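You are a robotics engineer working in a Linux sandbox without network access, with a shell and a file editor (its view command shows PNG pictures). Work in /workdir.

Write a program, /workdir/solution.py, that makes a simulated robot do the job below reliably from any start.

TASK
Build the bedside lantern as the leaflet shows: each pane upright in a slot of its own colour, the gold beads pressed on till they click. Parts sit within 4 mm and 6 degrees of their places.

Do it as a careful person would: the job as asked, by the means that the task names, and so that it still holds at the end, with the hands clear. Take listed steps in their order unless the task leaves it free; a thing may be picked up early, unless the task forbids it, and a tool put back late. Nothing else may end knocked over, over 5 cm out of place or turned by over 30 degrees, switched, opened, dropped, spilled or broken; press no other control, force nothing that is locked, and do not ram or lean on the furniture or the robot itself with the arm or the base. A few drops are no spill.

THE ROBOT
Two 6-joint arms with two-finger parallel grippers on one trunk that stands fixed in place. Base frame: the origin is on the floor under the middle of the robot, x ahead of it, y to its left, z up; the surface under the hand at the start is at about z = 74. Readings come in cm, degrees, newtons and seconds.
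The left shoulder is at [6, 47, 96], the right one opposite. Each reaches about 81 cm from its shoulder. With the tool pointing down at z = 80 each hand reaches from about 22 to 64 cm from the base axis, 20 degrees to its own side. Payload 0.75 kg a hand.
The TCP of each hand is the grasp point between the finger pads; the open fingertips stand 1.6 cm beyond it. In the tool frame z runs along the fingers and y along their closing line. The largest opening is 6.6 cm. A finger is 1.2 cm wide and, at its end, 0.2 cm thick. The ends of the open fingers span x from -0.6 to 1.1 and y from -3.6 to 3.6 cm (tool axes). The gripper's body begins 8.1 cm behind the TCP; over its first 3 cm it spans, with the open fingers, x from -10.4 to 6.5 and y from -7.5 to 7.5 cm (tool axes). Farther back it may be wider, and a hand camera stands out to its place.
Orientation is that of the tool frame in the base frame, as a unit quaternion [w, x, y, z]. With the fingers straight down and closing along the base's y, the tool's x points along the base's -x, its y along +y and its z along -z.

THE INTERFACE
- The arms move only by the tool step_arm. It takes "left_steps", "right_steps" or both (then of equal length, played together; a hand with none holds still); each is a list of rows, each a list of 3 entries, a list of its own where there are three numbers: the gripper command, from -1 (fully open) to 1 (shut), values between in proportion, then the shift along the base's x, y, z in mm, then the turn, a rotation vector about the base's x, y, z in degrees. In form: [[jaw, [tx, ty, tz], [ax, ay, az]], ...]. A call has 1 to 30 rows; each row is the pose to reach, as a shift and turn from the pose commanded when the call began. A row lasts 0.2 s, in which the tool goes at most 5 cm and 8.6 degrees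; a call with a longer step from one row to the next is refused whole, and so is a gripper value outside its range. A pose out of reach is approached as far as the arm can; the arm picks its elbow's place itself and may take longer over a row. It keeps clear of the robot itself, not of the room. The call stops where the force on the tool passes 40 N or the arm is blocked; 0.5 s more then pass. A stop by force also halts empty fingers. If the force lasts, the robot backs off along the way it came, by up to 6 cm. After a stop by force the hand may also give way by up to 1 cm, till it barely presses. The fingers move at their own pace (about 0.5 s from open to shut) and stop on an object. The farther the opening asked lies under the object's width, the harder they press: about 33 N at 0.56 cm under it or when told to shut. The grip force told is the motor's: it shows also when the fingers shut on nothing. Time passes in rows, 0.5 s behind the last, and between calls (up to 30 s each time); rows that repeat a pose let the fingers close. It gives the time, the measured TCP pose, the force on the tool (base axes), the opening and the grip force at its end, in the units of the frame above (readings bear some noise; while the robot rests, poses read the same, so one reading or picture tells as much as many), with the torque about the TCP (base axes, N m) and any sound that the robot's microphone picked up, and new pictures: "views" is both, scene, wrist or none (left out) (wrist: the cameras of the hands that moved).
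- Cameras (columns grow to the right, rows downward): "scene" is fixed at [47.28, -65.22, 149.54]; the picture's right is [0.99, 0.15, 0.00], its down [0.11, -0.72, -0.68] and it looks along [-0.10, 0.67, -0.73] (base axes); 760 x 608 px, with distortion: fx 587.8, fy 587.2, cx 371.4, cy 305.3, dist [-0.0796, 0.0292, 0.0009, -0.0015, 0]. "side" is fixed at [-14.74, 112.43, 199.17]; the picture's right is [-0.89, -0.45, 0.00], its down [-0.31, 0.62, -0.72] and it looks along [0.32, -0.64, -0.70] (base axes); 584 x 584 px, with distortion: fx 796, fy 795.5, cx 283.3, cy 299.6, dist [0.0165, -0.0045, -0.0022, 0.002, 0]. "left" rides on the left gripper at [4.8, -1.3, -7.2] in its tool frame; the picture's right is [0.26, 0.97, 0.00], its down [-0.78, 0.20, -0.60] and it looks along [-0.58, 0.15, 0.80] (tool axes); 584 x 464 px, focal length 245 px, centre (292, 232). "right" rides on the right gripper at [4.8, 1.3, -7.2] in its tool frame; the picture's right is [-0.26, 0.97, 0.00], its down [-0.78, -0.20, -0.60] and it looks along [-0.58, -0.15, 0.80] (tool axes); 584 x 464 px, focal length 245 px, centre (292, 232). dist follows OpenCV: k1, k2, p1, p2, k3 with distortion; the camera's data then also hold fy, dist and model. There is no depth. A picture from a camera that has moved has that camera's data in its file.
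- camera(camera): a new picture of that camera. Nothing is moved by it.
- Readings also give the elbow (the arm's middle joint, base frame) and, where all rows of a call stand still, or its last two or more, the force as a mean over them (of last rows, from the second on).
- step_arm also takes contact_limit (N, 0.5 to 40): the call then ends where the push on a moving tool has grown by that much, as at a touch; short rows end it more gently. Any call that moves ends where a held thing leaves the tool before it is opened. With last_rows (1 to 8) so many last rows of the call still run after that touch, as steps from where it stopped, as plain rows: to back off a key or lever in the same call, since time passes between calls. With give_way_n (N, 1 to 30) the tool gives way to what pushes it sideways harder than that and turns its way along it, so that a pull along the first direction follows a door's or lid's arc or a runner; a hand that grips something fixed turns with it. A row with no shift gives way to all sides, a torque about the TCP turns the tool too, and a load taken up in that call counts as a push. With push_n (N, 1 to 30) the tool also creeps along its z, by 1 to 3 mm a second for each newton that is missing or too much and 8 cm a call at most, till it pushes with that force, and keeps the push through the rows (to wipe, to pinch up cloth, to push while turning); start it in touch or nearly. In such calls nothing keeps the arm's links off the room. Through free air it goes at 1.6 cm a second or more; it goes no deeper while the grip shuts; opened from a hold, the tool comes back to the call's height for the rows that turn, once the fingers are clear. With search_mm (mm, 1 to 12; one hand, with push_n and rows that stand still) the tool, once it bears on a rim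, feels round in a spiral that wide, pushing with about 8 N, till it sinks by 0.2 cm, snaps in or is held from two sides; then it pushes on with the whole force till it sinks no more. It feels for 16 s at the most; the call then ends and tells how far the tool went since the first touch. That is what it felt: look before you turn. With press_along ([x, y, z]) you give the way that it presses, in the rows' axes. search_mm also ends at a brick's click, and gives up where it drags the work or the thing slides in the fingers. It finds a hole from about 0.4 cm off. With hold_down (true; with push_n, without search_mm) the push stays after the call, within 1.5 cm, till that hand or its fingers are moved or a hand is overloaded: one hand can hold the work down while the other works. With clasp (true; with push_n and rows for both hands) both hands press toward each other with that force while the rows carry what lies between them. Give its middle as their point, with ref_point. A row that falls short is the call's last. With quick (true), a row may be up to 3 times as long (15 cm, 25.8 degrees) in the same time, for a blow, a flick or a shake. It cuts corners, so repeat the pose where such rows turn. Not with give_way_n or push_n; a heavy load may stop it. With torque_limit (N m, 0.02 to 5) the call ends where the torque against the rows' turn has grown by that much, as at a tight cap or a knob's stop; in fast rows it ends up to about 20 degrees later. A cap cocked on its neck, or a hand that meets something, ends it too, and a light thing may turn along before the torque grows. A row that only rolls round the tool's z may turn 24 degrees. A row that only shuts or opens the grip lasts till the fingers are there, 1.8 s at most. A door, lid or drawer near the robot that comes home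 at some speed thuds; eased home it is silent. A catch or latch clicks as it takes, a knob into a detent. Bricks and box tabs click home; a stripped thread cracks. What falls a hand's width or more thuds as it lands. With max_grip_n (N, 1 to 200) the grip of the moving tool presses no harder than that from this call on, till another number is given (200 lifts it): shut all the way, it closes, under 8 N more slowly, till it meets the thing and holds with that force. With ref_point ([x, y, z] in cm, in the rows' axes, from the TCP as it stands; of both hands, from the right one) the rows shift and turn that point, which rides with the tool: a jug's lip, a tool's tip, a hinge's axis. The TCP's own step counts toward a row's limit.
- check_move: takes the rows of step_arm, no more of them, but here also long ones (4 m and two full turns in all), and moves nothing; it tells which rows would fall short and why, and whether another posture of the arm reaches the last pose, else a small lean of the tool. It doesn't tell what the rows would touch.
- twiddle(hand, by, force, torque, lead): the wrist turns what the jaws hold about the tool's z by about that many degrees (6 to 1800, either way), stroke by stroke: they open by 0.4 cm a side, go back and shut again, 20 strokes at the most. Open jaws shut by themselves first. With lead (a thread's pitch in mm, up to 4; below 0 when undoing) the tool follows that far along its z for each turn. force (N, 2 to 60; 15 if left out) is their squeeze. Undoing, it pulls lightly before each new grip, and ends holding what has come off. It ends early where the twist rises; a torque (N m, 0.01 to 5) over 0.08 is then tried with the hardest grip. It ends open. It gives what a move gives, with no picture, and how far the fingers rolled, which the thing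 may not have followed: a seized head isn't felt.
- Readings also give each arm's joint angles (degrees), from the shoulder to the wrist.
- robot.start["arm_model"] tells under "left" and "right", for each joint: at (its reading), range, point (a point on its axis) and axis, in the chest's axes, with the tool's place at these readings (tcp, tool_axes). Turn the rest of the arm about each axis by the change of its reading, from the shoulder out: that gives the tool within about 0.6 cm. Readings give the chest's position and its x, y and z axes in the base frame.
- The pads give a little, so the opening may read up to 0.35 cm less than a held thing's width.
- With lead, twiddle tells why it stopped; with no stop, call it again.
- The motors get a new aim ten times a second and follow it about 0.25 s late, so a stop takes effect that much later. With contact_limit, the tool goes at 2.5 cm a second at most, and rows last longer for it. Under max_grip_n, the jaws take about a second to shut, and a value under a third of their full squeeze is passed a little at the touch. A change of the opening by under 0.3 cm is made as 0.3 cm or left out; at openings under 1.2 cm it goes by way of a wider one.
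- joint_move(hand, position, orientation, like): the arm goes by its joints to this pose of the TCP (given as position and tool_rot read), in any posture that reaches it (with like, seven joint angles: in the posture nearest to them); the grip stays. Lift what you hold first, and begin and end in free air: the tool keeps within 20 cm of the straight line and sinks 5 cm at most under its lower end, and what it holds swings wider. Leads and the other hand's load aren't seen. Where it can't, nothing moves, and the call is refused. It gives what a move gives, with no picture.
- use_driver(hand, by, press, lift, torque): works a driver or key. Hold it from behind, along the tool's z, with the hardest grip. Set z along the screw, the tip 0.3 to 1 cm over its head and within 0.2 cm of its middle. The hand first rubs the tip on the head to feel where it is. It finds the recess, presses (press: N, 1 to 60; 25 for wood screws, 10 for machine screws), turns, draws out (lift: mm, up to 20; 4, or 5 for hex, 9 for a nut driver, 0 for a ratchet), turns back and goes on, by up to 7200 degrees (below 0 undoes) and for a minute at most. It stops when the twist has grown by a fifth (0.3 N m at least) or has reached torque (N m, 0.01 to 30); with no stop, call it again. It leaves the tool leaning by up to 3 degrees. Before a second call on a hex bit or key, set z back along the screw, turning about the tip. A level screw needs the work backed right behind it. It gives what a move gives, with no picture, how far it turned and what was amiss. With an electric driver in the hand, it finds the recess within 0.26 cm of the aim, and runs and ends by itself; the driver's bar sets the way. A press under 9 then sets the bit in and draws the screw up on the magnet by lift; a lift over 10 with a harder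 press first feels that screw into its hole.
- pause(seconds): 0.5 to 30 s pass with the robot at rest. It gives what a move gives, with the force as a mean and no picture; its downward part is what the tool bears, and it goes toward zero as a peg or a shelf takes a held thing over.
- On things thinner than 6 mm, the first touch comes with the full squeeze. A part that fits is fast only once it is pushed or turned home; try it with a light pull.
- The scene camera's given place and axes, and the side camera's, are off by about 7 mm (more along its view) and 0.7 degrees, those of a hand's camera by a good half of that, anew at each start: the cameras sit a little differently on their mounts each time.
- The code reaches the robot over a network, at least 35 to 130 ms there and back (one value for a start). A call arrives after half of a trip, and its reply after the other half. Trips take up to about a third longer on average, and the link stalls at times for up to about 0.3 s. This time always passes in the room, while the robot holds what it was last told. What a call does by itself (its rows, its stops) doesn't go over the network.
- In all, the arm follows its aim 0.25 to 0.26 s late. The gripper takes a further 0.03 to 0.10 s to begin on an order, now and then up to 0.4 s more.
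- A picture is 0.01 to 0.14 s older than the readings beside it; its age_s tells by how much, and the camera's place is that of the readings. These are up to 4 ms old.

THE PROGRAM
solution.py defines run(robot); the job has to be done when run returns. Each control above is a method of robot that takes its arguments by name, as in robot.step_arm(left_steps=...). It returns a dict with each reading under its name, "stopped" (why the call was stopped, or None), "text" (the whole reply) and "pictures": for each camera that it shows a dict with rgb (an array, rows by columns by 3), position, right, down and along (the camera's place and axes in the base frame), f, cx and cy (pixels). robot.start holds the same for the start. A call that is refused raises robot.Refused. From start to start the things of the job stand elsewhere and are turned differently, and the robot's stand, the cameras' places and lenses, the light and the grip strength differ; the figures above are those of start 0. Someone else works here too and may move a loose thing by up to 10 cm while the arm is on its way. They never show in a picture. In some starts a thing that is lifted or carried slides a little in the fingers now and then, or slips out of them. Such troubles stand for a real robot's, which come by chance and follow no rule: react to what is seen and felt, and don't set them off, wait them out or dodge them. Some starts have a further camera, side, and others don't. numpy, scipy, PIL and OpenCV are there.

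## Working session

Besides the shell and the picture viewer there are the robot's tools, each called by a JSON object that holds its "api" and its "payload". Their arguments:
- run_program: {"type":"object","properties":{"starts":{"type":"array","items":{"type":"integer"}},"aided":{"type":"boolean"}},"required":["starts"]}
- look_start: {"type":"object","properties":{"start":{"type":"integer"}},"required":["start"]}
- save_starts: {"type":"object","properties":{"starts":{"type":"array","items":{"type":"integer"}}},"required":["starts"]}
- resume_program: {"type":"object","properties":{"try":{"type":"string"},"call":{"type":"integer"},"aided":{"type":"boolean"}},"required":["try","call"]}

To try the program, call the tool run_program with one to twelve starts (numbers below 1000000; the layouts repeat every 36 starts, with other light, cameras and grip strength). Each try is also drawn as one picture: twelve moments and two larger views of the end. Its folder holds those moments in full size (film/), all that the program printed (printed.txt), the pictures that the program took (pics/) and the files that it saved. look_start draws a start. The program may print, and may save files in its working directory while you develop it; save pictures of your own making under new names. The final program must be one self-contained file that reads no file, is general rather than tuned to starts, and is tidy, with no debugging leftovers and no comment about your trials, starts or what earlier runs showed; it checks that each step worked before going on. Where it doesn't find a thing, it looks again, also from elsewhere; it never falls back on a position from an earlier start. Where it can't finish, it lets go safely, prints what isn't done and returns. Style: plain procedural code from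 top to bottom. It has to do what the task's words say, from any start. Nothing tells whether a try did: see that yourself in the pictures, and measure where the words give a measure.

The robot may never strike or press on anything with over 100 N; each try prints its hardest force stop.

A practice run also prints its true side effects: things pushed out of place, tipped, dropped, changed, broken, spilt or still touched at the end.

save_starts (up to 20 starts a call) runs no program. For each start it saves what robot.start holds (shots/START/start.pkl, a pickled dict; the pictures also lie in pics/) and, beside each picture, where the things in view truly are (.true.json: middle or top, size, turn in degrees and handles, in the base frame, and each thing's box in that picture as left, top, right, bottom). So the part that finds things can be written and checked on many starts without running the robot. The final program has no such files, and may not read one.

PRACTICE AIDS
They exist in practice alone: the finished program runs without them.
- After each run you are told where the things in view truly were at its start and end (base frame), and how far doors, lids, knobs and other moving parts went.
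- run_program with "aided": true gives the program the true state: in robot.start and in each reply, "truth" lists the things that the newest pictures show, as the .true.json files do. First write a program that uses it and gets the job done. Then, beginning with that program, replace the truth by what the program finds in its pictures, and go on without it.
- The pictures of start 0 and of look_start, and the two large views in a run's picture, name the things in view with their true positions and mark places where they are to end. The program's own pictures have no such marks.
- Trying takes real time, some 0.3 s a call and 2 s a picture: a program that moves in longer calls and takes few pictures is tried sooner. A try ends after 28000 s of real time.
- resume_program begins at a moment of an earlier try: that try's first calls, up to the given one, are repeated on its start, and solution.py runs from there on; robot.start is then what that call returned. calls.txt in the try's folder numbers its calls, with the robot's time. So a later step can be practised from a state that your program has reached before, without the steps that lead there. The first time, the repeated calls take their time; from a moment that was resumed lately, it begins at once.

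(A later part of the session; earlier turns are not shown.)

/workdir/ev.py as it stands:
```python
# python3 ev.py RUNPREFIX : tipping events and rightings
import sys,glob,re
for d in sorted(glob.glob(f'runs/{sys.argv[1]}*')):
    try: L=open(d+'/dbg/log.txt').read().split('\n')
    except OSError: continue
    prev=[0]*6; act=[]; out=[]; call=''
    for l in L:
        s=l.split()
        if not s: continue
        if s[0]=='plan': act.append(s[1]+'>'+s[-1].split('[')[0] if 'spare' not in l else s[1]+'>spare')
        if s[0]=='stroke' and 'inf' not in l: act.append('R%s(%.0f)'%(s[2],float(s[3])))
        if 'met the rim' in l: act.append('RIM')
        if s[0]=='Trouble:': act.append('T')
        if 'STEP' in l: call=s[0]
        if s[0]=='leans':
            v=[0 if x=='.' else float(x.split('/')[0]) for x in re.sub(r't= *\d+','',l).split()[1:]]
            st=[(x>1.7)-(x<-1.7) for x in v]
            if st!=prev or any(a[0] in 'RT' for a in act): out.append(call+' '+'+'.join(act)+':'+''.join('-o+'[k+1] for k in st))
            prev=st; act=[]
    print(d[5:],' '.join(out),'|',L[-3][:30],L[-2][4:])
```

{"api": "run_program", "payload": {"starts": [75,76,77,80,81,82,83,84,85,87,88,107]}}

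```text
start 75: the program ran to its end; ended at 1340 s after 894 calls; force stops 0; side effects: none; picture: runs/054_start75/film.png
truly, at the start (base frame, cm): lantern plinth middle [51.5, 3.0, 76.5], turned -90.0 degrees; electric candle middle [59.4, -14.2, 78.0], turned -131.0 degrees; lantern post middle [38.5, -12.0, 81.7], turned -90.0 degrees; lantern post middle [38.5, -16.4, 81.7], turned -90.0 degrees; lantern post middle [38.5, -20.8, 81.7], turned -90.0 degrees; lantern post middle [38.5, -25.2, 81.7], turned -90.0 degrees; lantern post middle [38.5, -29.6, 81.7], turned -90.0 degrees; lantern post middle [38.5, -34.0, 81.7], turned -90.0 degrees; green pane middle [41.8, 39.0, 80.4], turned -90.0 degrees; blue pane middle [41.8, 30.0, 80.4], turned -90.0 degrees; orange pane middle [41.8, 21.0, 80.4], turned -90.0 degrees; green pane middle [56.8, 30.0, 80.4], turned -90.0 degrees; blue pane middle [56.8, 21.0, 80.4], turned -90.0 degrees; orange pane middle [56.8, 39.0, 80.4], turned -90.0 degrees; lantern roof middle [56.6, -35.1, 77.4], turned -79.0 degrees; gold bead middle [34.3, 19.5, 75.4], turned 70.0 degrees
truly, at the end (base frame, cm): lantern plinth middle [51.5, 3.0, 76.5], turned -90.0 degrees; electric candle middle [51.6, 3.0, 80.0], turned -132.0 degrees; lantern post middle [58.3, -0.9, 83.7], turned 151.0 degrees; lantern post middle [51.5, 10.8, 83.7], turned -92.0 degrees; lantern post middle [44.7, 6.9, 83.7], turned 14.0 degrees; lantern post middle [51.5, -4.8, 83.7], turned -103.0 degrees; lantern post middle [58.2, 6.9, 83.7], turned -33.0 degrees; lantern post middle [44.8, -0.9, 83.7], turned -131.0 degrees; green pane middle [48.1, 8.8, 82.4], turned 30.0 degrees; blue pane middle [44.7, 3.0, 82.4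], turned -90.0 degrees; orange pane middle [54.8, 8.9, 82.4], turned -29.0 degrees; green pane middle [54.8, -2.9, 82.4], turned -150.0 degrees; blue pane middle [58.2, 3.0, 82.4], turned -90.0 degrees; orange pane middle [48.0, -2.8, 82.4], turned 150.0 degrees; lantern roof middle [51.6, 3.0, 91.2], turned -150.0 degrees; gold bead middle [51.5, -4.8, 90.2], turned 173.0 degrees
The lantern is built.
END t=1340 cpu=63 calls=894

start 76: the program ran to its end; ended at 1460 s after 939 calls; force stops 0; side effects: none; picture: runs/054_start76/film.png
truly, at the start (base frame, cm): lantern plinth middle [46.5, -2.0, 76.5], turned -90.0 degrees; electric candle middle [56.8, -18.8, 78.0], turned 77.0 degrees; lantern post middle [33.5, -17.0, 81.7], turned -90.0 degrees; lantern post middle [33.5, -21.4, 81.7], turned -90.0 degrees; lantern post middle [33.5, -25.8, 81.7], turned -90.0 degrees; lantern post middle [33.5, -30.2, 81.7], turned -90.0 degrees; lantern post middle [33.5, -34.6, 81.7], turned -90.0 degrees; lantern post middle [33.5, -39.0, 81.7], turned -90.0 degrees; green pane middle [36.8, 34.0, 80.4], turned -90.0 degrees; blue pane middle [36.8, 25.0, 80.4], turned -90.0 degrees; orange pane middle [36.8, 16.0, 80.4], turned -90.0 degrees; green pane middle [51.8, 25.0, 80.4], turned -90.0 degrees; blue pane middle [51.8, 16.0, 80.4], turned -90.0 degrees; orange pane middle [51.8, 34.0, 80.4], turned -90.0 degrees; lantern roof middle [51.5, -34.6, 77.4], turned 97.0 degrees; gold bead middle [35.0, 5.1, 75.4], turned 26.0 degrees
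truly, at the end (base frame, cm): lantern plinth middle [46.5, -2.0, 76.5], turned -90.0 degrees; lantern post middle [53.3, -5.9, 83.7], turned -13.0 degrees; lantern post middle [46.5, 5.8, 83.7], turned 2.0 degrees; lantern post middle [39.7, 1.9, 83.7], turned 16.0 degrees; lantern post middle [53.2, 1.9, 83.7], turned 0.0 degrees; lantern post middle [46.5, -9.8, 83.7], turned -76.0 degrees; lantern post middle [39.7, -5.9, 83.7], turned -59.0 degrees; green pane middle [43.1, 3.9, 82.4], turned -150.0 degrees; blue pane middle [39.7, -2.0, 82.4], turned -90.0 degrees; orange pane middle [43.1, -7.9, 82.4], turned 150.0 degrees; green pane middle [49.9, -7.8, 82.4], turned -150.0 degrees; blue pane middle [53.2, -2.0, 82.4], turned -89.0 degrees; orange pane middle [49.8, 3.9, 82.4], turned -30.0 degrees; lantern roof middle [46.6, -2.0, 91.2], turned -150.0 degrees; gold bead middle [39.7, 1.9, 90.2], turned -143.0 degrees; gold bead middle [53.3, -5.9, 90.2], turned 114.0 degrees
The lantern is built.
END t=1460 cpu=71 calls=939

start 77: the program ran to its end; ended at 1278 s after 878 calls; force stops 0; side effects: none; picture: runs/054_start77/film.png
truly, at the start (base frame, cm): lantern plinth middle [51.5, 3.0, 76.5], turned -90.0 degrees; electric candle middle [62.3, -12.6, 78.0], turned 69.0 degrees; lantern post middle [38.5, -12.0, 81.7], turned -90.0 degrees; lantern post middle [38.5, -16.4, 81.7], turned -90.0 degrees; lantern post middle [38.5, -20.8, 81.7], turned -90.0 degrees; lantern post middle [38.5, -25.2, 81.7], turned -90.0 degrees; lantern post middle [38.5, -29.6, 81.7], turned -90.0 degrees; lantern post middle [38.5, -34.0, 81.7], turned -90.0 degrees; green pane middle [41.8, 39.0, 80.4], turned -90.0 degrees; blue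 pane middle [41.8, 30.0, 80.4], turned -90.0 degrees; orange pane middle [41.8, 21.0, 80.4], turned -90.0 degrees; green pane middle [56.8, 30.0, 80.4], turned -90.0 degrees; blue pane middle [56.8, 21.0, 80.4], turned -90.0 degrees; orange pane middle [56.8, 39.0, 80.4], turned -90.0 degrees; lantern roof middle [55.1, -31.3, 77.4], turned 161.0 degrees; gold bead middle [35.1, -13.0, 75.4], turned 47.0 degrees
truly, at the end (base frame, cm): lantern plinth middle [51.5, 3.0, 76.5], turned -90.0 degrees; electric candle middle [51.6, 3.1, 80.0], turned 83.0 degrees; lantern post middle [58.3, -0.9, 83.7], turned 16.0 degrees; lantern post middle [51.5, 10.8, 83.7], turned -46.0 degrees; lantern post middle [44.8, 6.9, 83.7], turned 1.0 degrees; lantern post middle [51.5, -4.8, 83.7], turned 7.0 degrees; lantern post middle [44.7, -0.9, 83.7], turned 1.0 degrees; lantern post middle [58.3, 6.9, 83.7], turned -44.0 degrees; green pane middle [48.1, 8.9, 82.4], turned 30.0 degrees; blue pane middle [44.8, 3.0, 82.4], turned -90.0 degrees; orange pane middle [54.9, 8.9, 82.4], turned -30.0 degrees; green pane middle [54.8, -2.9, 82.4], turned -150.0 degrees; blue pane middle [58.3, 2.9, 82.4], turned -91.0 degrees; orange pane middle [48.1, -2.8, 82.4], turned 150.0 degrees; lantern roof middle [51.5, 3.0, 91.3], turned 90.0 degrees; gold bead middle [58.3, 6.9, 90.2], turned 112.0 degrees
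The lantern is built.
END t=1278 cpu=65 calls=878

start 80: the program ran to its end; ended at 1491 s after 1013 calls; force stops 2, the hardest at 43 N; side effects: none; picture: runs/054_start80/film.png
truly, at the start (base frame, cm): lantern plinth middle [44.0, 9.2, 76.5], turned -9.0 degrees; electric candle middle [53.4, -5.3, 78.0], turned 80.0 degrees; lantern post middle [33.4, -5.2, 81.7], turned -91.0 degrees; lantern post middle [33.3, -9.6, 81.7], turned -91.0 degrees; lantern post middle [33.2, -14.0, 81.7], turned -91.0 degrees; lantern post middle [33.2, -18.4, 81.7], turned -91.0 degrees; lantern post middle [33.1, -22.8, 81.7], turned -91.0 degrees; lantern post middle [33.1, -27.2, 81.7], turned -91.0 degrees; green pane middle [37.4, 45.7, 80.4], turned -91.0 degrees; blue pane middle [37.2, 36.7, 80.4], turned -91.0 degrees; orange pane middle [37.1, 27.7, 80.4], turned -91.0 degrees; green pane middle [52.2, 36.5, 80.4], turned -91.0 degrees; blue pane middle [52.1, 27.5, 80.4], turned -91.0 degrees; orange pane middle [52.4, 45.5, 80.4], turned -91.0 degrees; lantern roof middle [53.8, -25.2, 77.4], turned -14.0 degrees; gold bead middle [42.5, -3.3, 75.4], turned 5.0 degrees
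truly, at the end (base frame, cm): lantern plinth middle [44.0, 9.2, 76.5], turned -9.0 degrees; lantern post middle [46.8, 1.9, 83.7], turned -85.0 degrees; lantern post middle [41.3, 16.4, 83.7], turned -85.0 degrees; lantern post middle [36.3, 10.4, 83.7], turned -144.0 degrees; lantern post middle [51.7, 7.9, 83.7], turned -98.0 degrees; lantern post middle [39.1, 3.1, 83.7], turned -9.0 degrees; lantern post middle [49.0, 15.3, 83.7], turned -39.0 degrees; green pane middle [37.8, 6.7, 82.4], turned -69.0 degrees; blue pane middle [45.2, 15.8, 82.4], turned -9.0 degrees; orange pane middle [38.8, 13.4, 82.4], turned -129.0 degrees; green pane middle [50.3, 11.6, 82.4], turned -69.0 degrees; blue pane middle [43.0, 2.5, 82.4], turned -9.0 degrees; lantern roof middle [44.0, 9.1, 91.3], turned 111.0 degrees; gold bead middle [41.3, 16.4, 90.2], turned -107.0 degrees; gold bead middle [49.0, 15.3, 90.2], turned 89.0 degrees; gold bead middle [46.8, 1.9, 90.2], turned 163.0 degrees
The lantern is built.
END t=1492 cpu=76 calls=1013

start 81: the program ran to its end; ended at 1560 s after 996 calls; force stops 0; side effects: none; picture: runs/054_start81/film.png
truly, at the start (base frame, cm): lantern plinth middle [46.3, -2.1, 76.5], turned -89.0 degrees; electric candle middle [51.7, -17.3, 78.0], turned 9.0 degrees; lantern post middle [33.4, -17.2, 81.7], turned -89.0 degrees; lantern post middle [33.5, -21.6, 81.7], turned -89.0 degrees; lantern post middle [33.5, -26.0, 81.7], turned -89.0 degrees; lantern post middle [33.6, -30.4, 81.7], turned -89.0 degrees; lantern post middle [33.6, -34.8, 81.7], turned -89.0 degrees; lantern post middle [33.7, -39.2, 81.7], turned -89.0 degrees; green pane middle [36.2, 33.9, 80.4], turned -89.0 degrees; blue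 pane middle [36.3, 24.9, 80.4], turned -89.0 degrees; orange pane middle [36.4, 15.9, 80.4], turned -89.0 degrees; green pane middle [51.3, 25.0, 80.4], turned -89.0 degrees; blue pane middle [51.4, 16.0, 80.4], turned -89.0 degrees; orange pane middle [51.2, 34.0, 80.4], turned -89.0 degrees; lantern roof middle [48.7, -37.6, 77.4], turned 48.0 degrees; gold bead middle [26.7, -2.4, 75.4], turned 88.0 degrees
truly, at the end (base frame, cm): lantern plinth middle [46.2, -2.0, 76.5], turned -90.0 degrees; electric candle middle [46.2, -1.9, 80.0], turned -66.0 degrees; lantern post middle [53.0, -5.9, 83.7], turned -123.0 degrees; lantern post middle [46.2, 5.8, 83.7], turned 11.0 degrees; lantern post middle [39.5, -5.9, 83.7], turned -74.0 degrees; lantern post middle [46.3, -9.8, 83.7], turned -78.0 degrees; lantern post middle [39.4, 1.9, 83.7], turned -125.0 degrees; lantern post middle [53.0, 2.0, 83.7], turned -120.0 degrees; green pane middle [42.8, 3.8, 82.4], turned -150.0 degrees; blue pane middle [39.5, -2.0, 82.4], turned -90.0 degrees; orange pane middle [42.8, -7.8, 82.4], turned 150.0 degrees; green pane middle [49.7, -7.8, 82.4], turned -150.0 degrees; blue pane middle [53.0, -2.0, 82.4], turned -90.0 degrees; orange pane middle [49.6, 3.9, 82.4], turned -30.0 degrees; lantern roof middle [46.3, -2.0, 91.3], turned 30.0 degrees; gold bead middle [46.3, -9.8, 90.2], turned -37.0 degrees
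The lantern is built.
END t=1560 cpu=67 calls=996

start 82: the program ran to its end; ended at 1683 s after 1097 calls; force stops 0; side effects: none; picture: runs/054_start82/film.png
truly, at the start (base frame, cm): lantern plinth middle [51.5, -7.0, 76.5], turned -90.0 degrees; electric candle middle [59.5, -21.5, 78.0], turned -90.0 degrees; lantern post middle [38.5, -22.0, 81.7], turned -90.0 degrees; lantern post middle [38.5, -26.4, 81.7], turned -90.0 degrees; lantern post middle [38.5, -30.8, 81.7], turned -90.0 degrees; lantern post middle [38.5, -35.2, 81.7], turned -90.0 degrees; lantern post middle [38.5, -39.6, 81.7], turned -90.0 degrees; lantern post middle [38.5, -44.0, 81.7], turned -90.0 degrees; green pane middle [41.8, 29.0, 80.4], turned -90.0 degrees; blue pane middle [41.8, 20.0, 80.4], turned -90.0 degrees; orange pane middle [41.8, 11.0, 80.4], turned -90.0 degrees; green pane middle [56.8, 20.0, 80.4], turned -90.0 degrees; blue pane middle [56.8, 11.0, 80.4], turned -90.0 degrees; orange pane middle [56.8, 29.0, 80.4], turned -90.0 degrees; lantern roof middle [51.6, -43.6, 77.4], turned -95.0 degrees; gold bead middle [30.3, -7.6, 75.1], turned -180.0 degrees
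truly, at the end (base frame, cm): lantern plinth middle [51.5, -7.0, 76.5], turned -90.0 degrees; electric candle middle [51.5, -6.9, 80.0], turned -60.0 degrees; lantern post middle [58.3, -3.1, 83.7], turned 3.0 degrees; lantern post middle [58.3, -10.9, 83.7], turned -32.0 degrees; lantern post middle [51.5, 0.8, 83.7], turned 18.0 degrees; lantern post middle [44.8, -3.1, 83.7], turned 12.0 degrees; lantern post middle [51.5, -14.8, 83.7], turned -77.0 degrees; lantern post middle [44.7, -10.9, 83.7], turned -45.0 degrees; green pane middle [58.2, -6.9, 82.4], turned -90.0 degrees; blue pane middle [48.1, -12.9, 82.4], turned -30.0 degrees; orange pane middle [54.9, -12.9, 82.4], turned -150.0 degrees; green pane middle [44.8, -7.0, 82.4], turned -90.0 degrees; blue pane middle [54.9, -1.1, 82.4], turned -30.0 degrees; orange pane middle [48.1, -1.2, 82.4], turned -150.0 degrees; lantern roof middle [51.5, -7.0, 91.3], turned 29.0 degrees; gold bead middle [51.5, 0.8, 90.2], turned 40.0 degrees
The lantern is built.
END t=1682 cpu=89 calls=1097

start 83: the program ran to its end; ended at 1347 s after 905 calls; force stops 0; side effects: none; picture: runs/054_start83/film.png
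truly, at the start (base frame, cm): lantern plinth middle [51.5, 8.0, 76.5], turned -90.0 degrees; electric candle middle [53.2, -6.7, 78.0], turned -178.0 degrees; lantern post middle [38.5, -7.0, 81.7], turned -90.0 degrees; lantern post middle [38.5, -11.4, 81.7], turned -90.0 degrees; lantern post middle [38.5, -15.8, 81.7], turned -90.0 degrees; lantern post middle [38.5, -20.2, 81.7], turned -90.0 degrees; lantern post middle [38.5, -24.6, 81.7], turned -90.0 degrees; lantern post middle [38.5, -29.0, 81.7], turned -90.0 degrees; green pane middle [41.8, 44.0, 80.4], turned -90.0 degrees; blue pane middle [41.8, 35.0, 80.4], turned -90.0 degrees; orange pane middle [41.8, 26.0, 80.4], turned -90.0 degrees; green pane middle [56.8, 35.0, 80.4], turned -90.0 degrees; blue pane middle [56.8, 26.0, 80.4], turned -90.0 degrees; orange pane middle [56.8, 44.0, 80.4], turned -90.0 degrees; lantern roof middle [53.1, -24.6, 77.4], turned -90.0 degrees; gold bead middle [51.3, 27.7, 75.4], turned -83.0 degrees
truly, at the end (base frame, cm): lantern plinth middle [51.5, 8.0, 76.5], turned -90.0 degrees; electric candle middle [51.5, 8.0, 80.0], turned 137.0 degrees; lantern post middle [58.3, 11.9, 83.7], turned -62.0 degrees; lantern post middle [58.3, 4.1, 83.7], turned -44.0 degrees; lantern post middle [51.5, 0.2, 83.7], turned -91.0 degrees; lantern post middle [44.7, 11.9, 83.7], turned 16.0 degrees; lantern post middle [51.5, 15.8, 83.7], turned -45.0 degrees; lantern post middle [44.8, 4.1, 83.7], turned 16.0 degrees; green pane middle [48.0, 13.8, 82.4], turned 30.0 degrees; blue pane middle [44.7, 8.0, 82.4], turned -90.0 degrees; orange pane middle [54.8, 13.9, 82.4], turned -30.0 degrees; green pane middle [54.9, 2.2, 82.4], turned -150.0 degrees; blue pane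 middle [58.2, 8.0, 82.4], turned -89.0 degrees; orange pane middle [48.1, 2.2, 82.4], turned -30.0 degrees; lantern roof middle [51.5, 8.0, 91.3], turned -150.0 degrees; gold bead middle [58.3, 11.9, 90.2], turned 68.0 degrees
The lantern is built.
END t=1346 cpu=69 calls=905

start 84: the program ran to its end; ended at 1489 s after 947 calls; force stops 0; side effects: none; picture: runs/054_start84/film.png
truly, at the start (base frame, cm): lantern plinth middle [51.5, -7.0, 76.5], turned -90.0 degrees; electric candle middle [56.9, -21.1, 78.0], turned -166.0 degrees; lantern post middle [38.5, -22.0, 81.7], turned -90.0 degrees; lantern post middle [38.5, -26.4, 81.7], turned -90.0 degrees; lantern post middle [38.5, -30.8, 81.7], turned -90.0 degrees; lantern post middle [38.5, -35.2, 81.7], turned -90.0 degrees; lantern post middle [38.5, -39.6, 81.7], turned -90.0 degrees; lantern post middle [38.5, -44.0, 81.7], turned -90.0 degrees; green pane middle [41.8, 29.0, 80.4], turned -90.0 degrees; blue pane middle [41.8, 20.0, 80.4], turned -90.0 degrees; orange pane middle [41.8, 11.0, 80.4], turned -90.0 degrees; green pane middle [56.8, 20.0, 80.4], turned -90.0 degrees; blue pane middle [56.8, 11.0, 80.4], turned -90.0 degrees; orange pane middle [56.8, 29.0, 80.4], turned -90.0 degrees; lantern roof middle [56.9, -40.5, 77.4], turned -14.0 degrees; gold bead middle [47.7, 17.3, 75.4], turned 115.0 degrees
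truly, at the end (base frame, cm): lantern plinth middle [51.5, -7.0, 76.5], turned -90.0 degrees; lantern post middle [58.3, -10.9, 83.7], turned 0.0 degrees; lantern post middle [51.5, 0.8, 83.7], turned 0.0 degrees; lantern post middle [51.5, -14.8, 83.7], turned -73.0 degrees; lantern post middle [44.8, -3.1, 83.7], turned 14.0 degrees; lantern post middle [44.8, -10.9, 83.7], turned -45.0 degrees; orange pane middle [48.1, -12.8, 82.4], turned 150.0 degrees; green pane middle [55.0, -12.8, 82.4], turned -150.0 degrees; blue pane middle [44.7, -7.0, 82.4], turned -90.0 degrees; lantern roof middle [51.5, -7.0, 91.3], turned 90.0 degrees; gold bead middle [51.5, 0.8, 90.2], turned 68.0 degrees; gold bead middle [58.3, -10.9, 90.2], turned -127.0 degrees; gold bead middle [44.8, -3.1, 90.2], turned -158.0 degrees; gold bead middle [58.2, -3.1, 90.2], turned 83.0 degrees; gold bead middle [44.8, -10.9, 90.2], turned -173.0 degrees; gold bead middle [51.5, -14.8, 90.2], turned -52.0 degrees
The lantern is built.
END t=1489 cpu=65 calls=947

start 85: the program ran to its end; ended at 1971 s after 1186 calls; force stops 0; side effects: none; picture: runs/054_start85/film.png
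truly, at the start (base frame, cm): lantern plinth middle [51.5, 8.0, 76.5], turned -90.0 degrees; electric candle middle [59.5, -6.5, 78.0], turned -90.0 degrees; lantern post middle [38.5, -7.0, 81.7], turned -90.0 degrees; lantern post middle [38.5, -11.4, 81.7], turned -90.0 degrees; lantern post middle [38.5, -15.8, 81.7], turned -90.0 degrees; lantern post middle [38.5, -20.2, 81.7], turned -90.0 degrees; lantern post middle [38.5, -24.6, 81.7], turned -90.0 degrees; lantern post middle [38.5, -29.0, 81.7], turned -90.0 degrees; green pane middle [41.8, 44.0, 80.4], turned -90.0 degrees; blue pane middle [41.8, 35.0, 80.4], turned -90.0 degrees; orange pane middle [41.8, 26.0, 80.4], turned -90.0 degrees; green pane middle [56.8, 35.0, 80.4], turned -90.0 degrees; blue pane middle [56.8, 26.0, 80.4], turned -90.0 degrees; orange pane middle [56.8, 44.0, 80.4], turned -90.0 degrees; lantern roof middle [55.4, -30.0, 77.4], turned 42.0 degrees; gold bead middle [29.7, -3.3, 74.8], turned -146.0 degrees
truly, at the end (base frame, cm): lantern plinth middle [51.5, 8.0, 76.5], turned -90.0 degrees; electric candle middle [51.5, 7.9, 80.0], turned -60.0 degrees; lantern post middle [51.5, 0.2, 83.7], turned -14.0 degrees; lantern post middle [58.3, 4.1, 83.7], turned -59.0 degrees; lantern post middle [58.3, 11.9, 83.7], turned -45.0 degrees; lantern post middle [51.5, 15.8, 83.7], turned -117.0 degrees; lantern post middle [44.7, 4.1, 83.7], turned 4.0 degrees; lantern post middle [44.7, 11.9, 83.7], turned -148.0 degrees; green pane middle [48.2, 13.8, 82.4], turned 30.0 degrees; blue pane middle [44.7, 8.0, 82.4], turned -90.0 degrees; orange pane middle [54.8, 13.9, 82.4], turned -30.0 degrees; green pane middle [54.9, 2.2, 82.4], turned -150.0 degrees; blue pane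 middle [58.2, 8.0, 82.4], turned -90.0 degrees; orange pane middle [48.1, 2.1, 82.4], turned -30.0 degrees; lantern roof middle [51.5, 8.0, 91.3], turned 150.0 degrees; gold bead middle [44.7, 4.1, 90.2], turned -82.0 degrees
The lantern is built.
END t=1971 cpu=81 calls=1186

start 87: the program ran to its end; ended at 1572 s after 1017 calls; force stops 0; side effects: none; picture: runs/054_start87/film.png
truly, at the start (base frame, cm): lantern plinth middle [56.5, 3.0, 76.5], turned -90.0 degrees; electric candle middle [63.9, -18.4, 78.0], turned 127.0 degrees; lantern post middle [43.5, -12.0, 81.7], turned -90.0 degrees; lantern post middle [43.5, -16.4, 81.7], turned -90.0 degrees; lantern post middle [43.5, -20.8, 81.7], turned -90.0 degrees; lantern post middle [43.5, -25.2, 81.7], turned -90.0 degrees; lantern post middle [43.5, -29.6, 81.7], turned -90.0 degrees; lantern post middle [43.5, -34.0, 81.7], turned -90.0 degrees; green pane middle [46.8, 39.0, 80.4], turned -90.0 degrees; blue pane middle [46.8, 30.0, 80.4], turned -90.0 degrees; orange pane middle [46.8, 21.0, 80.4], turned -90.0 degrees; green pane middle [61.8, 30.0, 80.4], turned -90.0 degrees; blue pane middle [61.8, 21.0, 80.4], turned -90.0 degrees; orange pane middle [61.8, 39.0, 80.4], turned -90.0 degrees; lantern roof middle [63.5, -35.2, 77.4], turned 117.0 degrees; gold bead middle [44.1, 36.8, 75.4], turned -72.0 degrees
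truly, at the end (base frame, cm): lantern plinth middle [56.5, 3.0, 76.5], turned -90.0 degrees; electric candle middle [56.5, 2.9, 80.0], turned 82.0 degrees; lantern post middle [63.3, 6.9, 83.7], turned -62.0 degrees; lantern post middle [56.5, -4.8, 83.7], turned 29.0 degrees; lantern post middle [49.8, 6.9, 83.7], turned 14.0 degrees; lantern post middle [56.5, 10.8, 83.7], turned -46.0 degrees; lantern post middle [49.7, -0.9, 83.7], turned 14.0 degrees; lantern post middle [63.3, -0.9, 83.7], turned -168.0 degrees; green pane middle [53.2, 8.8, 82.4], turned 30.0 degrees; blue pane middle [49.8, 3.0, 82.4], turned -90.0 degrees; orange pane middle [53.2, -2.9, 82.4], turned -30.0 degrees; green pane middle [59.8, -2.9, 82.4], turned -150.0 degrees; blue pane middle [63.2, 3.0, 82.4], turned -90.0 degrees; orange pane middle [59.8, 8.8, 82.4], turned -30.0 degrees; lantern roof middle [56.5, 3.1, 91.2], turned -150.0 degrees; gold bead middle [56.5, 10.8, 90.2], turned 113.0 degrees
The lantern is built.
END t=1572 cpu=71 calls=1017

start 88: the program ran to its end; ended at 1489 s after 1015 calls; force stops 0; side effects: none; picture: runs/054_start88/film.png
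truly, at the start (base frame, cm): lantern plinth middle [57.0, 8.2, 76.5], turned 91.0 degrees; electric candle middle [61.5, -5.4, 78.0], turned 83.0 degrees; lantern post middle [42.9, -10.4, 81.7], turned -91.0 degrees; lantern post middle [42.9, -14.8, 81.7], turned -91.0 degrees; lantern post middle [42.8, -19.2, 81.7], turned -91.0 degrees; lantern post middle [42.7, -23.6, 81.7], turned -91.0 degrees; lantern post middle [42.6, -28.0, 81.7], turned -91.0 degrees; lantern post middle [42.6, -32.4, 81.7], turned -91.0 degrees; green pane middle [47.1, 40.6, 80.4], turned -91.0 degrees; blue pane middle [46.9, 31.6, 80.4], turned -91.0 degrees; orange pane middle [46.7, 22.6, 80.4], turned -91.0 degrees; green pane middle [61.9, 31.3, 80.4], turned -91.0 degrees; blue pane middle [61.7, 22.3, 80.4], turned -91.0 degrees; orange pane middle [62.1, 40.3, 80.4], turned -91.0 degrees; lantern roof middle [57.0, -28.3, 77.4], turned -64.0 degrees; gold bead middle [42.8, 5.8, 75.4], turned 62.0 degrees
truly, at the end (base frame, cm): lantern plinth middle [57.0, 8.2, 76.5], turned 91.0 degrees; electric candle middle [56.9, 8.2, 80.0], turned 55.0 degrees; lantern post middle [63.8, 4.4, 83.7], turned -104.0 degrees; lantern post middle [57.1, 0.4, 83.7], turned 14.0 degrees; lantern post middle [56.9, 15.9, 83.7], turned -104.0 degrees; lantern post middle [50.3, 4.2, 83.7], turned 28.0 degrees; lantern post middle [63.7, 12.1, 83.7], turned -61.0 degrees; lantern post middle [50.2, 12.0, 83.7], turned -151.0 degrees; green pane middle [53.6, 14.0, 82.4], turned 31.0 degrees; blue pane middle [50.2, 8.1, 82.4], turned -89.0 degrees; orange pane middle [60.2, 14.1, 82.4], turned -29.0 degrees; green pane middle [60.4, 2.3, 82.4], turned -149.0 degrees; blue pane middle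 [63.7, 8.2, 82.4], turned -90.0 degrees; orange pane middle [53.6, 2.3, 82.4], turned -29.0 degrees; lantern roof middle [57.0, 8.2, 91.3], turned 31.0 degrees; gold bead middle [57.1, 0.4, 90.2], turned 128.0 degrees
The lantern is built.
END t=1489 cpu=70 calls=1015

start 107: the program ran to its end; ended at 1982 s after 1301 calls; force stops 0; side effects: none; picture: runs/054_start107/film.png
truly, at the start (base frame, cm): lantern plinth middle [61.5, -7.0, 76.5], turned -90.0 degrees; electric candle middle [72.8, -26.7, 78.0], turned -22.0 degrees; lantern post middle [48.5, -22.0, 81.7], turned -90.0 degrees; lantern post middle [48.5, -26.4, 81.7], turned -90.0 degrees; lantern post middle [48.5, -30.8, 81.7], turned -90.0 degrees; lantern post middle [48.5, -35.2, 81.7], turned -90.0 degrees; lantern post middle [48.5, -39.6, 81.7], turned -90.0 degrees; lantern post middle [48.5, -44.0, 81.7], turned -90.0 degrees; green pane middle [51.8, 29.0, 80.4], turned -90.0 degrees; blue pane middle [51.8, 20.0, 80.4], turned -90.0 degrees; orange pane middle [51.8, 11.0, 80.4], turned -90.0 degrees; green pane middle [66.8, 20.0, 80.4], turned -90.0 degrees; blue pane middle [66.8, 11.0, 80.4], turned -90.0 degrees; orange pane middle [66.8, 29.0, 80.4], turned -90.0 degrees; lantern roof middle [63.2, -45.7, 77.4], turned 58.0 degrees; gold bead middle [49.6, 7.7, 75.4], turned 10.0 degrees
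truly, at the end (base frame, cm): lantern plinth middle [57.2, -15.3, 76.5], turned -109.0 degrees; electric candle middle [57.2, -15.3, 80.0], turned -55.0 degrees; lantern post middle [64.9, -13.8, 83.7], turned -11.0 degrees; lantern post middle [59.8, -7.9, 83.7], turned 61.0 degrees; lantern post middle [62.3, -21.2, 83.7], turned -69.0 degrees; lantern post middle [49.6, -16.7, 83.7], turned -125.0 degrees; lantern post middle [52.1, -9.4, 83.7], turned -31.0 degrees; lantern post middle [54.7, -22.6, 83.7], turned -46.0 degrees; green pane middle [56.0, -8.6, 82.4], turned -168.0 degrees; blue pane middle [63.6, -17.5, 82.4], turned -109.0 degrees; orange pane middle [62.7, -10.6, 82.4], turned 131.0 degrees; green pane middle [58.6, -22.4, 82.4], turned -169.0 degrees; blue pane middle [51.3, -13.2, 82.4], turned -109.0 degrees; orange pane middle [52.5, -19.4, 82.4], turned 131.0 degrees; lantern roof middle [57.3, -15.2, 91.3], turned 131.0 degrees; gold bead middle [59.7, -7.9, 90.2], turned 154.0 degrees
Not done: orange pane, blue pane.
END t=1982 cpu=102 calls=1301
```

```bash
cd /workdir && cp -r src old/src_v7 && python3 ev.py 054 | head -120
```

```text
054_start107 #189 T+bead>spare+candle>ring+pane>slot2:oooooo #270 pane>slot2+RIM:oooooo #1202 bead>pin1:o+oooo #1273 bead>pin2:o+o-oo | Not done: orange pane, blue pa t=1982 cpu=102 calls=1301
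054_start75 #401 post>socket1+RIM:oooooo #450 post>socket2+RIM:oooooo #843 bead>pin5+RIM:oooooo | The lantern is built. t=1340 cpu=63 calls=894
054_start76 #170 pane>slot5+RIM:ooooo+ #189 R4(0):oooooo #228 pane>slot4:ooooo+ #249 R4(0):oooooo #285 pane>slot2:ooooo+ #306 R4(0):oooooo #338 pane>slot3:ooooo+ #358 R4(0):oooooo #629 bead>pin5+T:oooooo | The lantern is built. t=1460 cpu=71 calls=939
054_start77 #547 post>socket4+RIM+RIM:oooooo | The lantern is built. t=1278 cpu=65 calls=878
054_start80 #261 pane>slot0+RIM:+ooooo #277 R1(0):oooooo #712 bead>pin2+T:oooooo #728 bead>pin2+T:oooooo #791 bead>pin1+T:oooooo #803 bead>pin1+T:oooooo #813 bead>pin1+T:oooooo #893 bead>spare+RIM+RIM:oooooo #953 bead>pin0+RIM:oooooo #961 bead>spare+T:oooooo | The lantern is built. t=1492 cpu=76 calls=1013
054_start81 #135 candle>ring+pane>slot0:+ooooo #153 R3(0):oooooo #202 pane>slot5:+ooooo #222 R3(1):oooooo #259 pane>slot4:+ooooo #277 R3(1):+ooooo #293 R3(1):oooooo #507 post>socket2:o--+oo #528 R1(1):o--ooo #544 R2(1):o--ooo #560 R2(1):o-oooo #581 R5(1):oooooo | The lantern is built. t=1560 cpu=67 calls=996
054_start82 #164 pane>slot5:ooooo+ #180 R2(0):oooooo #244 pane>slot4+T:oooooo #339 pane>slot0:-ooooo #358 R3(1):oooooo #784 bead>pin4+RIM:oooooo #796 bead>pin5+T:oooooo #950 bead>pin1+RIM:oooooo | The lantern is built. t=1682 cpu=89 calls=1097
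054_start83 #791 bead>pin1+T:oooooo #798 T:oooooo #809 T:oooooo | The lantern is built. t=1346 cpu=69 calls=905
054_start84 #429 post>socket0+RIM:oooooo #752 bead>pin4+T:oooooo #775 bead>pin4+T:oooooo | The lantern is built. t=1489 cpu=65 calls=947
054_start85 #165 pane>slot5:+oooo+ #182 R3(0):ooooo+ #200 R4(0):+ooooo #216 R3(0):ooooo+ #232 R4(0):+ooooo #248 R3(0):ooooo+ #264 R4(0):+ooooo #282 R3(0):ooooo+ #300 R4(0):+ooooo #318 R3(0):ooooo+ #334 R4(0):+ooooo #351 R3(0):ooooo+ #367 R4(0):+ooooo #383 R3(0):ooooo+ #401 R4(0):oooooo #452 pane>slot2+RIM:ooooo+ #470 R4(0):oooooo #504 pane>slot3:ooooo+ #522 R4(0):oooooo #1042 bead>spare+T:oooooo | The lantern is built. t=1971 cpu=81 calls=1186
054_start87 #130 candle>ring+pane>slot0+RIM:oooooo #307 pane>slot4:oooo+o #325 R0(1):oooooo #363 pane>slot2:oooo+o #382 R0(1):oooooo #418 post>socket5:oooo+o #437 R0(1):oooooo #477 post>socket0:oooo+o #493 R0(1):oooooo #533 post>socket4:oooo-o #551 R0(1):oooooo | The lantern is built. t=1572 cpu=71 calls=1017
054_start88 #170 pane>slot3:ooo-oo #190 R4(1):oooooo #252 pane>slot5+RIM:oooooo #358 pane>slot3:ooo+oo #376 R1(1):oooooo #424 pane>slot1+RIM:oooooo #856 bead>pin2+T:oooooo | The lantern is built. t=1489 cpu=70 calls=1015
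```

```bash
cd /workdir; cat lg.sh; wc -l src/*.py; ls
```

```text
# lg.sh RUN_start [from to] : digest (no args) or full log between call numbers
f=$(ls -d /workdir/runs/$1)/dbg/log.txt
if [ -z "$2" ]; then grep -v "settle\|lower\| look \|found?\|ends \| put \|press \|leans" $f | sed 's/ cpu=[0-9]*//; s/ cost / /; s/width //; s/ t=[0-9]* STEP//' | awk '/^#/{printf "\n%s",$0;next}{printf " |%s",$0}' | awk '{k=$0; gsub(/[#0-9.]/,"",k)} k==p{c++;next} {if(c)print "  (x" c ")"; c=0; p=k; print} END{if(c)print "  (x" c ")"}' | cut -c1-${W:-260} | tail -${N:-45}
else awk -v a=$2 -v b=$3 '{if(match($0,/#[0-9]+/))n=substr($0,RSTART+1,RLENGTH-1)+0} n>=a&&n<=b' $f | cut -c1-${W:-200}; fi
    71 src/a_base.py
    69 src/b_solid.py
   107 src/c_edges.py
    91 src/d_kit.py
    49 src/e_arm.py
   197 src/f_model.py
   367 src/g_look.py
   314 src/h_plan.py
   299 src/i_move.py
   291 src/j_skills.py
   283 src/k_job.py
  2138 total
G.json
after.txt
bd1.py
bd2.py
bd3.py
before.txt
body.py
body1.py
body2.py
body3.py
body4.py
build.sh
cal.pkl
cams.pkl
dall.sh
dbg
dev.py
drop.py
dry.py
dv.py
e1.py
e2.py
e3.py
e4.py
ed.py
ev.py
ex_aim.py
ex_rel.py
exp.py
geo.py
head.py
head2.py
hooks.py
kin.py
lean.py
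lg.sh
lib.py
lim.py
ls1.py
m1.py
m2.py
m3.py
m4.py
m5.py
m6.py
m7.py
mo.py
mont.py
mv.py
old
ph.py
pics
pr.py
q1.py
q2.py
resume.py
rg.py
runs
shots
solution.py
spy.py
src
start0
t1.py
t2.py
t3.py
t4.py
t5.py
tmp.py
truth_all.py
v
vl.py
vz.py
w52.py
w98.py
why.py
why2.py
wl.py
x.py
```

```bash
cd /workdir && N=120 W=220 sh lg.sh 054_start107
```

```text
  (x1)
#45 candle ring | inspect bead 1 right | inspect bead 4 left | inspect bead 4 right | drag inf 1.6893356024799442 |The plinth has moved. |Trouble: the plinth lies otherwise than it seemed.
#78 candle ring | drag 16.802188145700732 3.525903533141522
#92 candle ring | rescue bead 0 later 17.1 now 0.2 way 7.3 | plan bead 0 7.35 right 2.37 tilt -180 -> spare[-16.  15.   1.]
#116 candle ring | plan candle 0.42 right 3.79 tilt 45 -> ring
#148 blue pane slot0 | plan pane 1 8.56 left 5.63 tilt 68 -> slot2
#189 blue pane slot0 | plan pane 1 0.46 right 0.52 tilt 45 -> slot0
#225 orange pane slot1 | plan pane 4 7.57 left 5.63 tilt 68 -> slot2 |The green pane met the rim; aiming again.
#270 orange pane slot1 | plan pane 4 0.06 right 0.52 tilt 30 -> slot5
#307 orange pane slot1 | plan pane 0 10.74 left 5.63 tilt 68 -> slot2
#345 orange pane slot1 | plan pane 0 3.46 right 5.63 tilt 45 -> slot1
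#381 green pane slot2 | plan pane 3 14.83 left 5.63 tilt 75 -> slot2
#420 green pane slot2 | plan pane 3 0.46 right 0.52 tilt 30 -> slot3
#454 green pane slot2 | plan pane 5 18.31 left 5.63 tilt 30 -> stand0
#486 green pane slot2 | plan pane 5 14.90 left 5.63 tilt -75 -> slot2
#527 green pane slot2 | plan pane 5 0.49 right 0.52 tilt 30 -> slot4
#566 green pane slot2 | plan pane 2 14.60 left 0.52 tilt 15 -> stand0
#598 green pane slot2 | plan pane 2 11.41 left 5.63 tilt -75 -> slot2
#634 post socket0 | plan post 0 0.50 right 0.67 tilt 45 -> socket0
  (x1)
#709 post socket2 | inspect pane 0 right | plan post 2 0.25 right 0.67 tilt 30 -> socket5
#743 post socket2 | plan post 3 0.11 right 0.67 tilt 15 -> socket3
  (x1)
#821 post socket4 | inspect pane 5 right | plan post 5 0.11 right 0.67 tilt 15 -> socket4
#856 roof top | plan roof 0.10 right 2.17 tilt 30 -> top
#893 bead pin0 | plan bead 0 3.89 left 1.75 tilt 52 -> spare[-18.  14.   0.]
#920 bead pin0 | plan bead 0 0.02 right 1.75 tilt 30 -> pin5 |   #955 step_arm: heard: snap
#960 bead pin0 | plan bead 5 4.83 left 1.75 tilt 60 -> spare[-18.  14.   0.]
#989 bead pin0 | plan bead 5 1.18 right 1.75 tilt 52 -> pin0 |   #1025 step_arm: heard: snap
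#1030 bead pin1 | plan bead 4 4.57 left 1.75 tilt 52 -> spare[-18.  14.   0.]
#1058 bead pin1 | plan bead 4 0.01 right 1.75 tilt 30 -> pin4 |   #1090 step_arm: heard: snap
  (x1)
#1140 bead pin1 | plan bead 3 7.02 left 2.37 tilt -117 -> spare[-18.  15.   1.]
#1164 bead pin1 | plan bead 3 0.69 right 1.75 tilt 52 -> pin1 |  #1186 TIPPED pane 0 left camera [26. 47. 72.] [0.   0.01 0.5 ] |   #1197 step_arm: heard: snap
#1202 bead pin2 | plan bead 2 9.47 right 1.75 tilt -120 -> spare[-18. -25.   1.]
#1229 bead pin2 | plan bead 2 0.86 right 1.75 tilt 60 -> pin2 |  #1247 TIPPED pane 3 right camera [ 42.  56. 111.] [0.74 0.07 0.01]
#1273 check None | plan bead 2 0.04 right 1.75 tilt 30 -> pin2 |   #1292 step_arm: heard: snap
#1296 check None |Not done: orange pane, blue pane. |END t=1982 calls=1301
```

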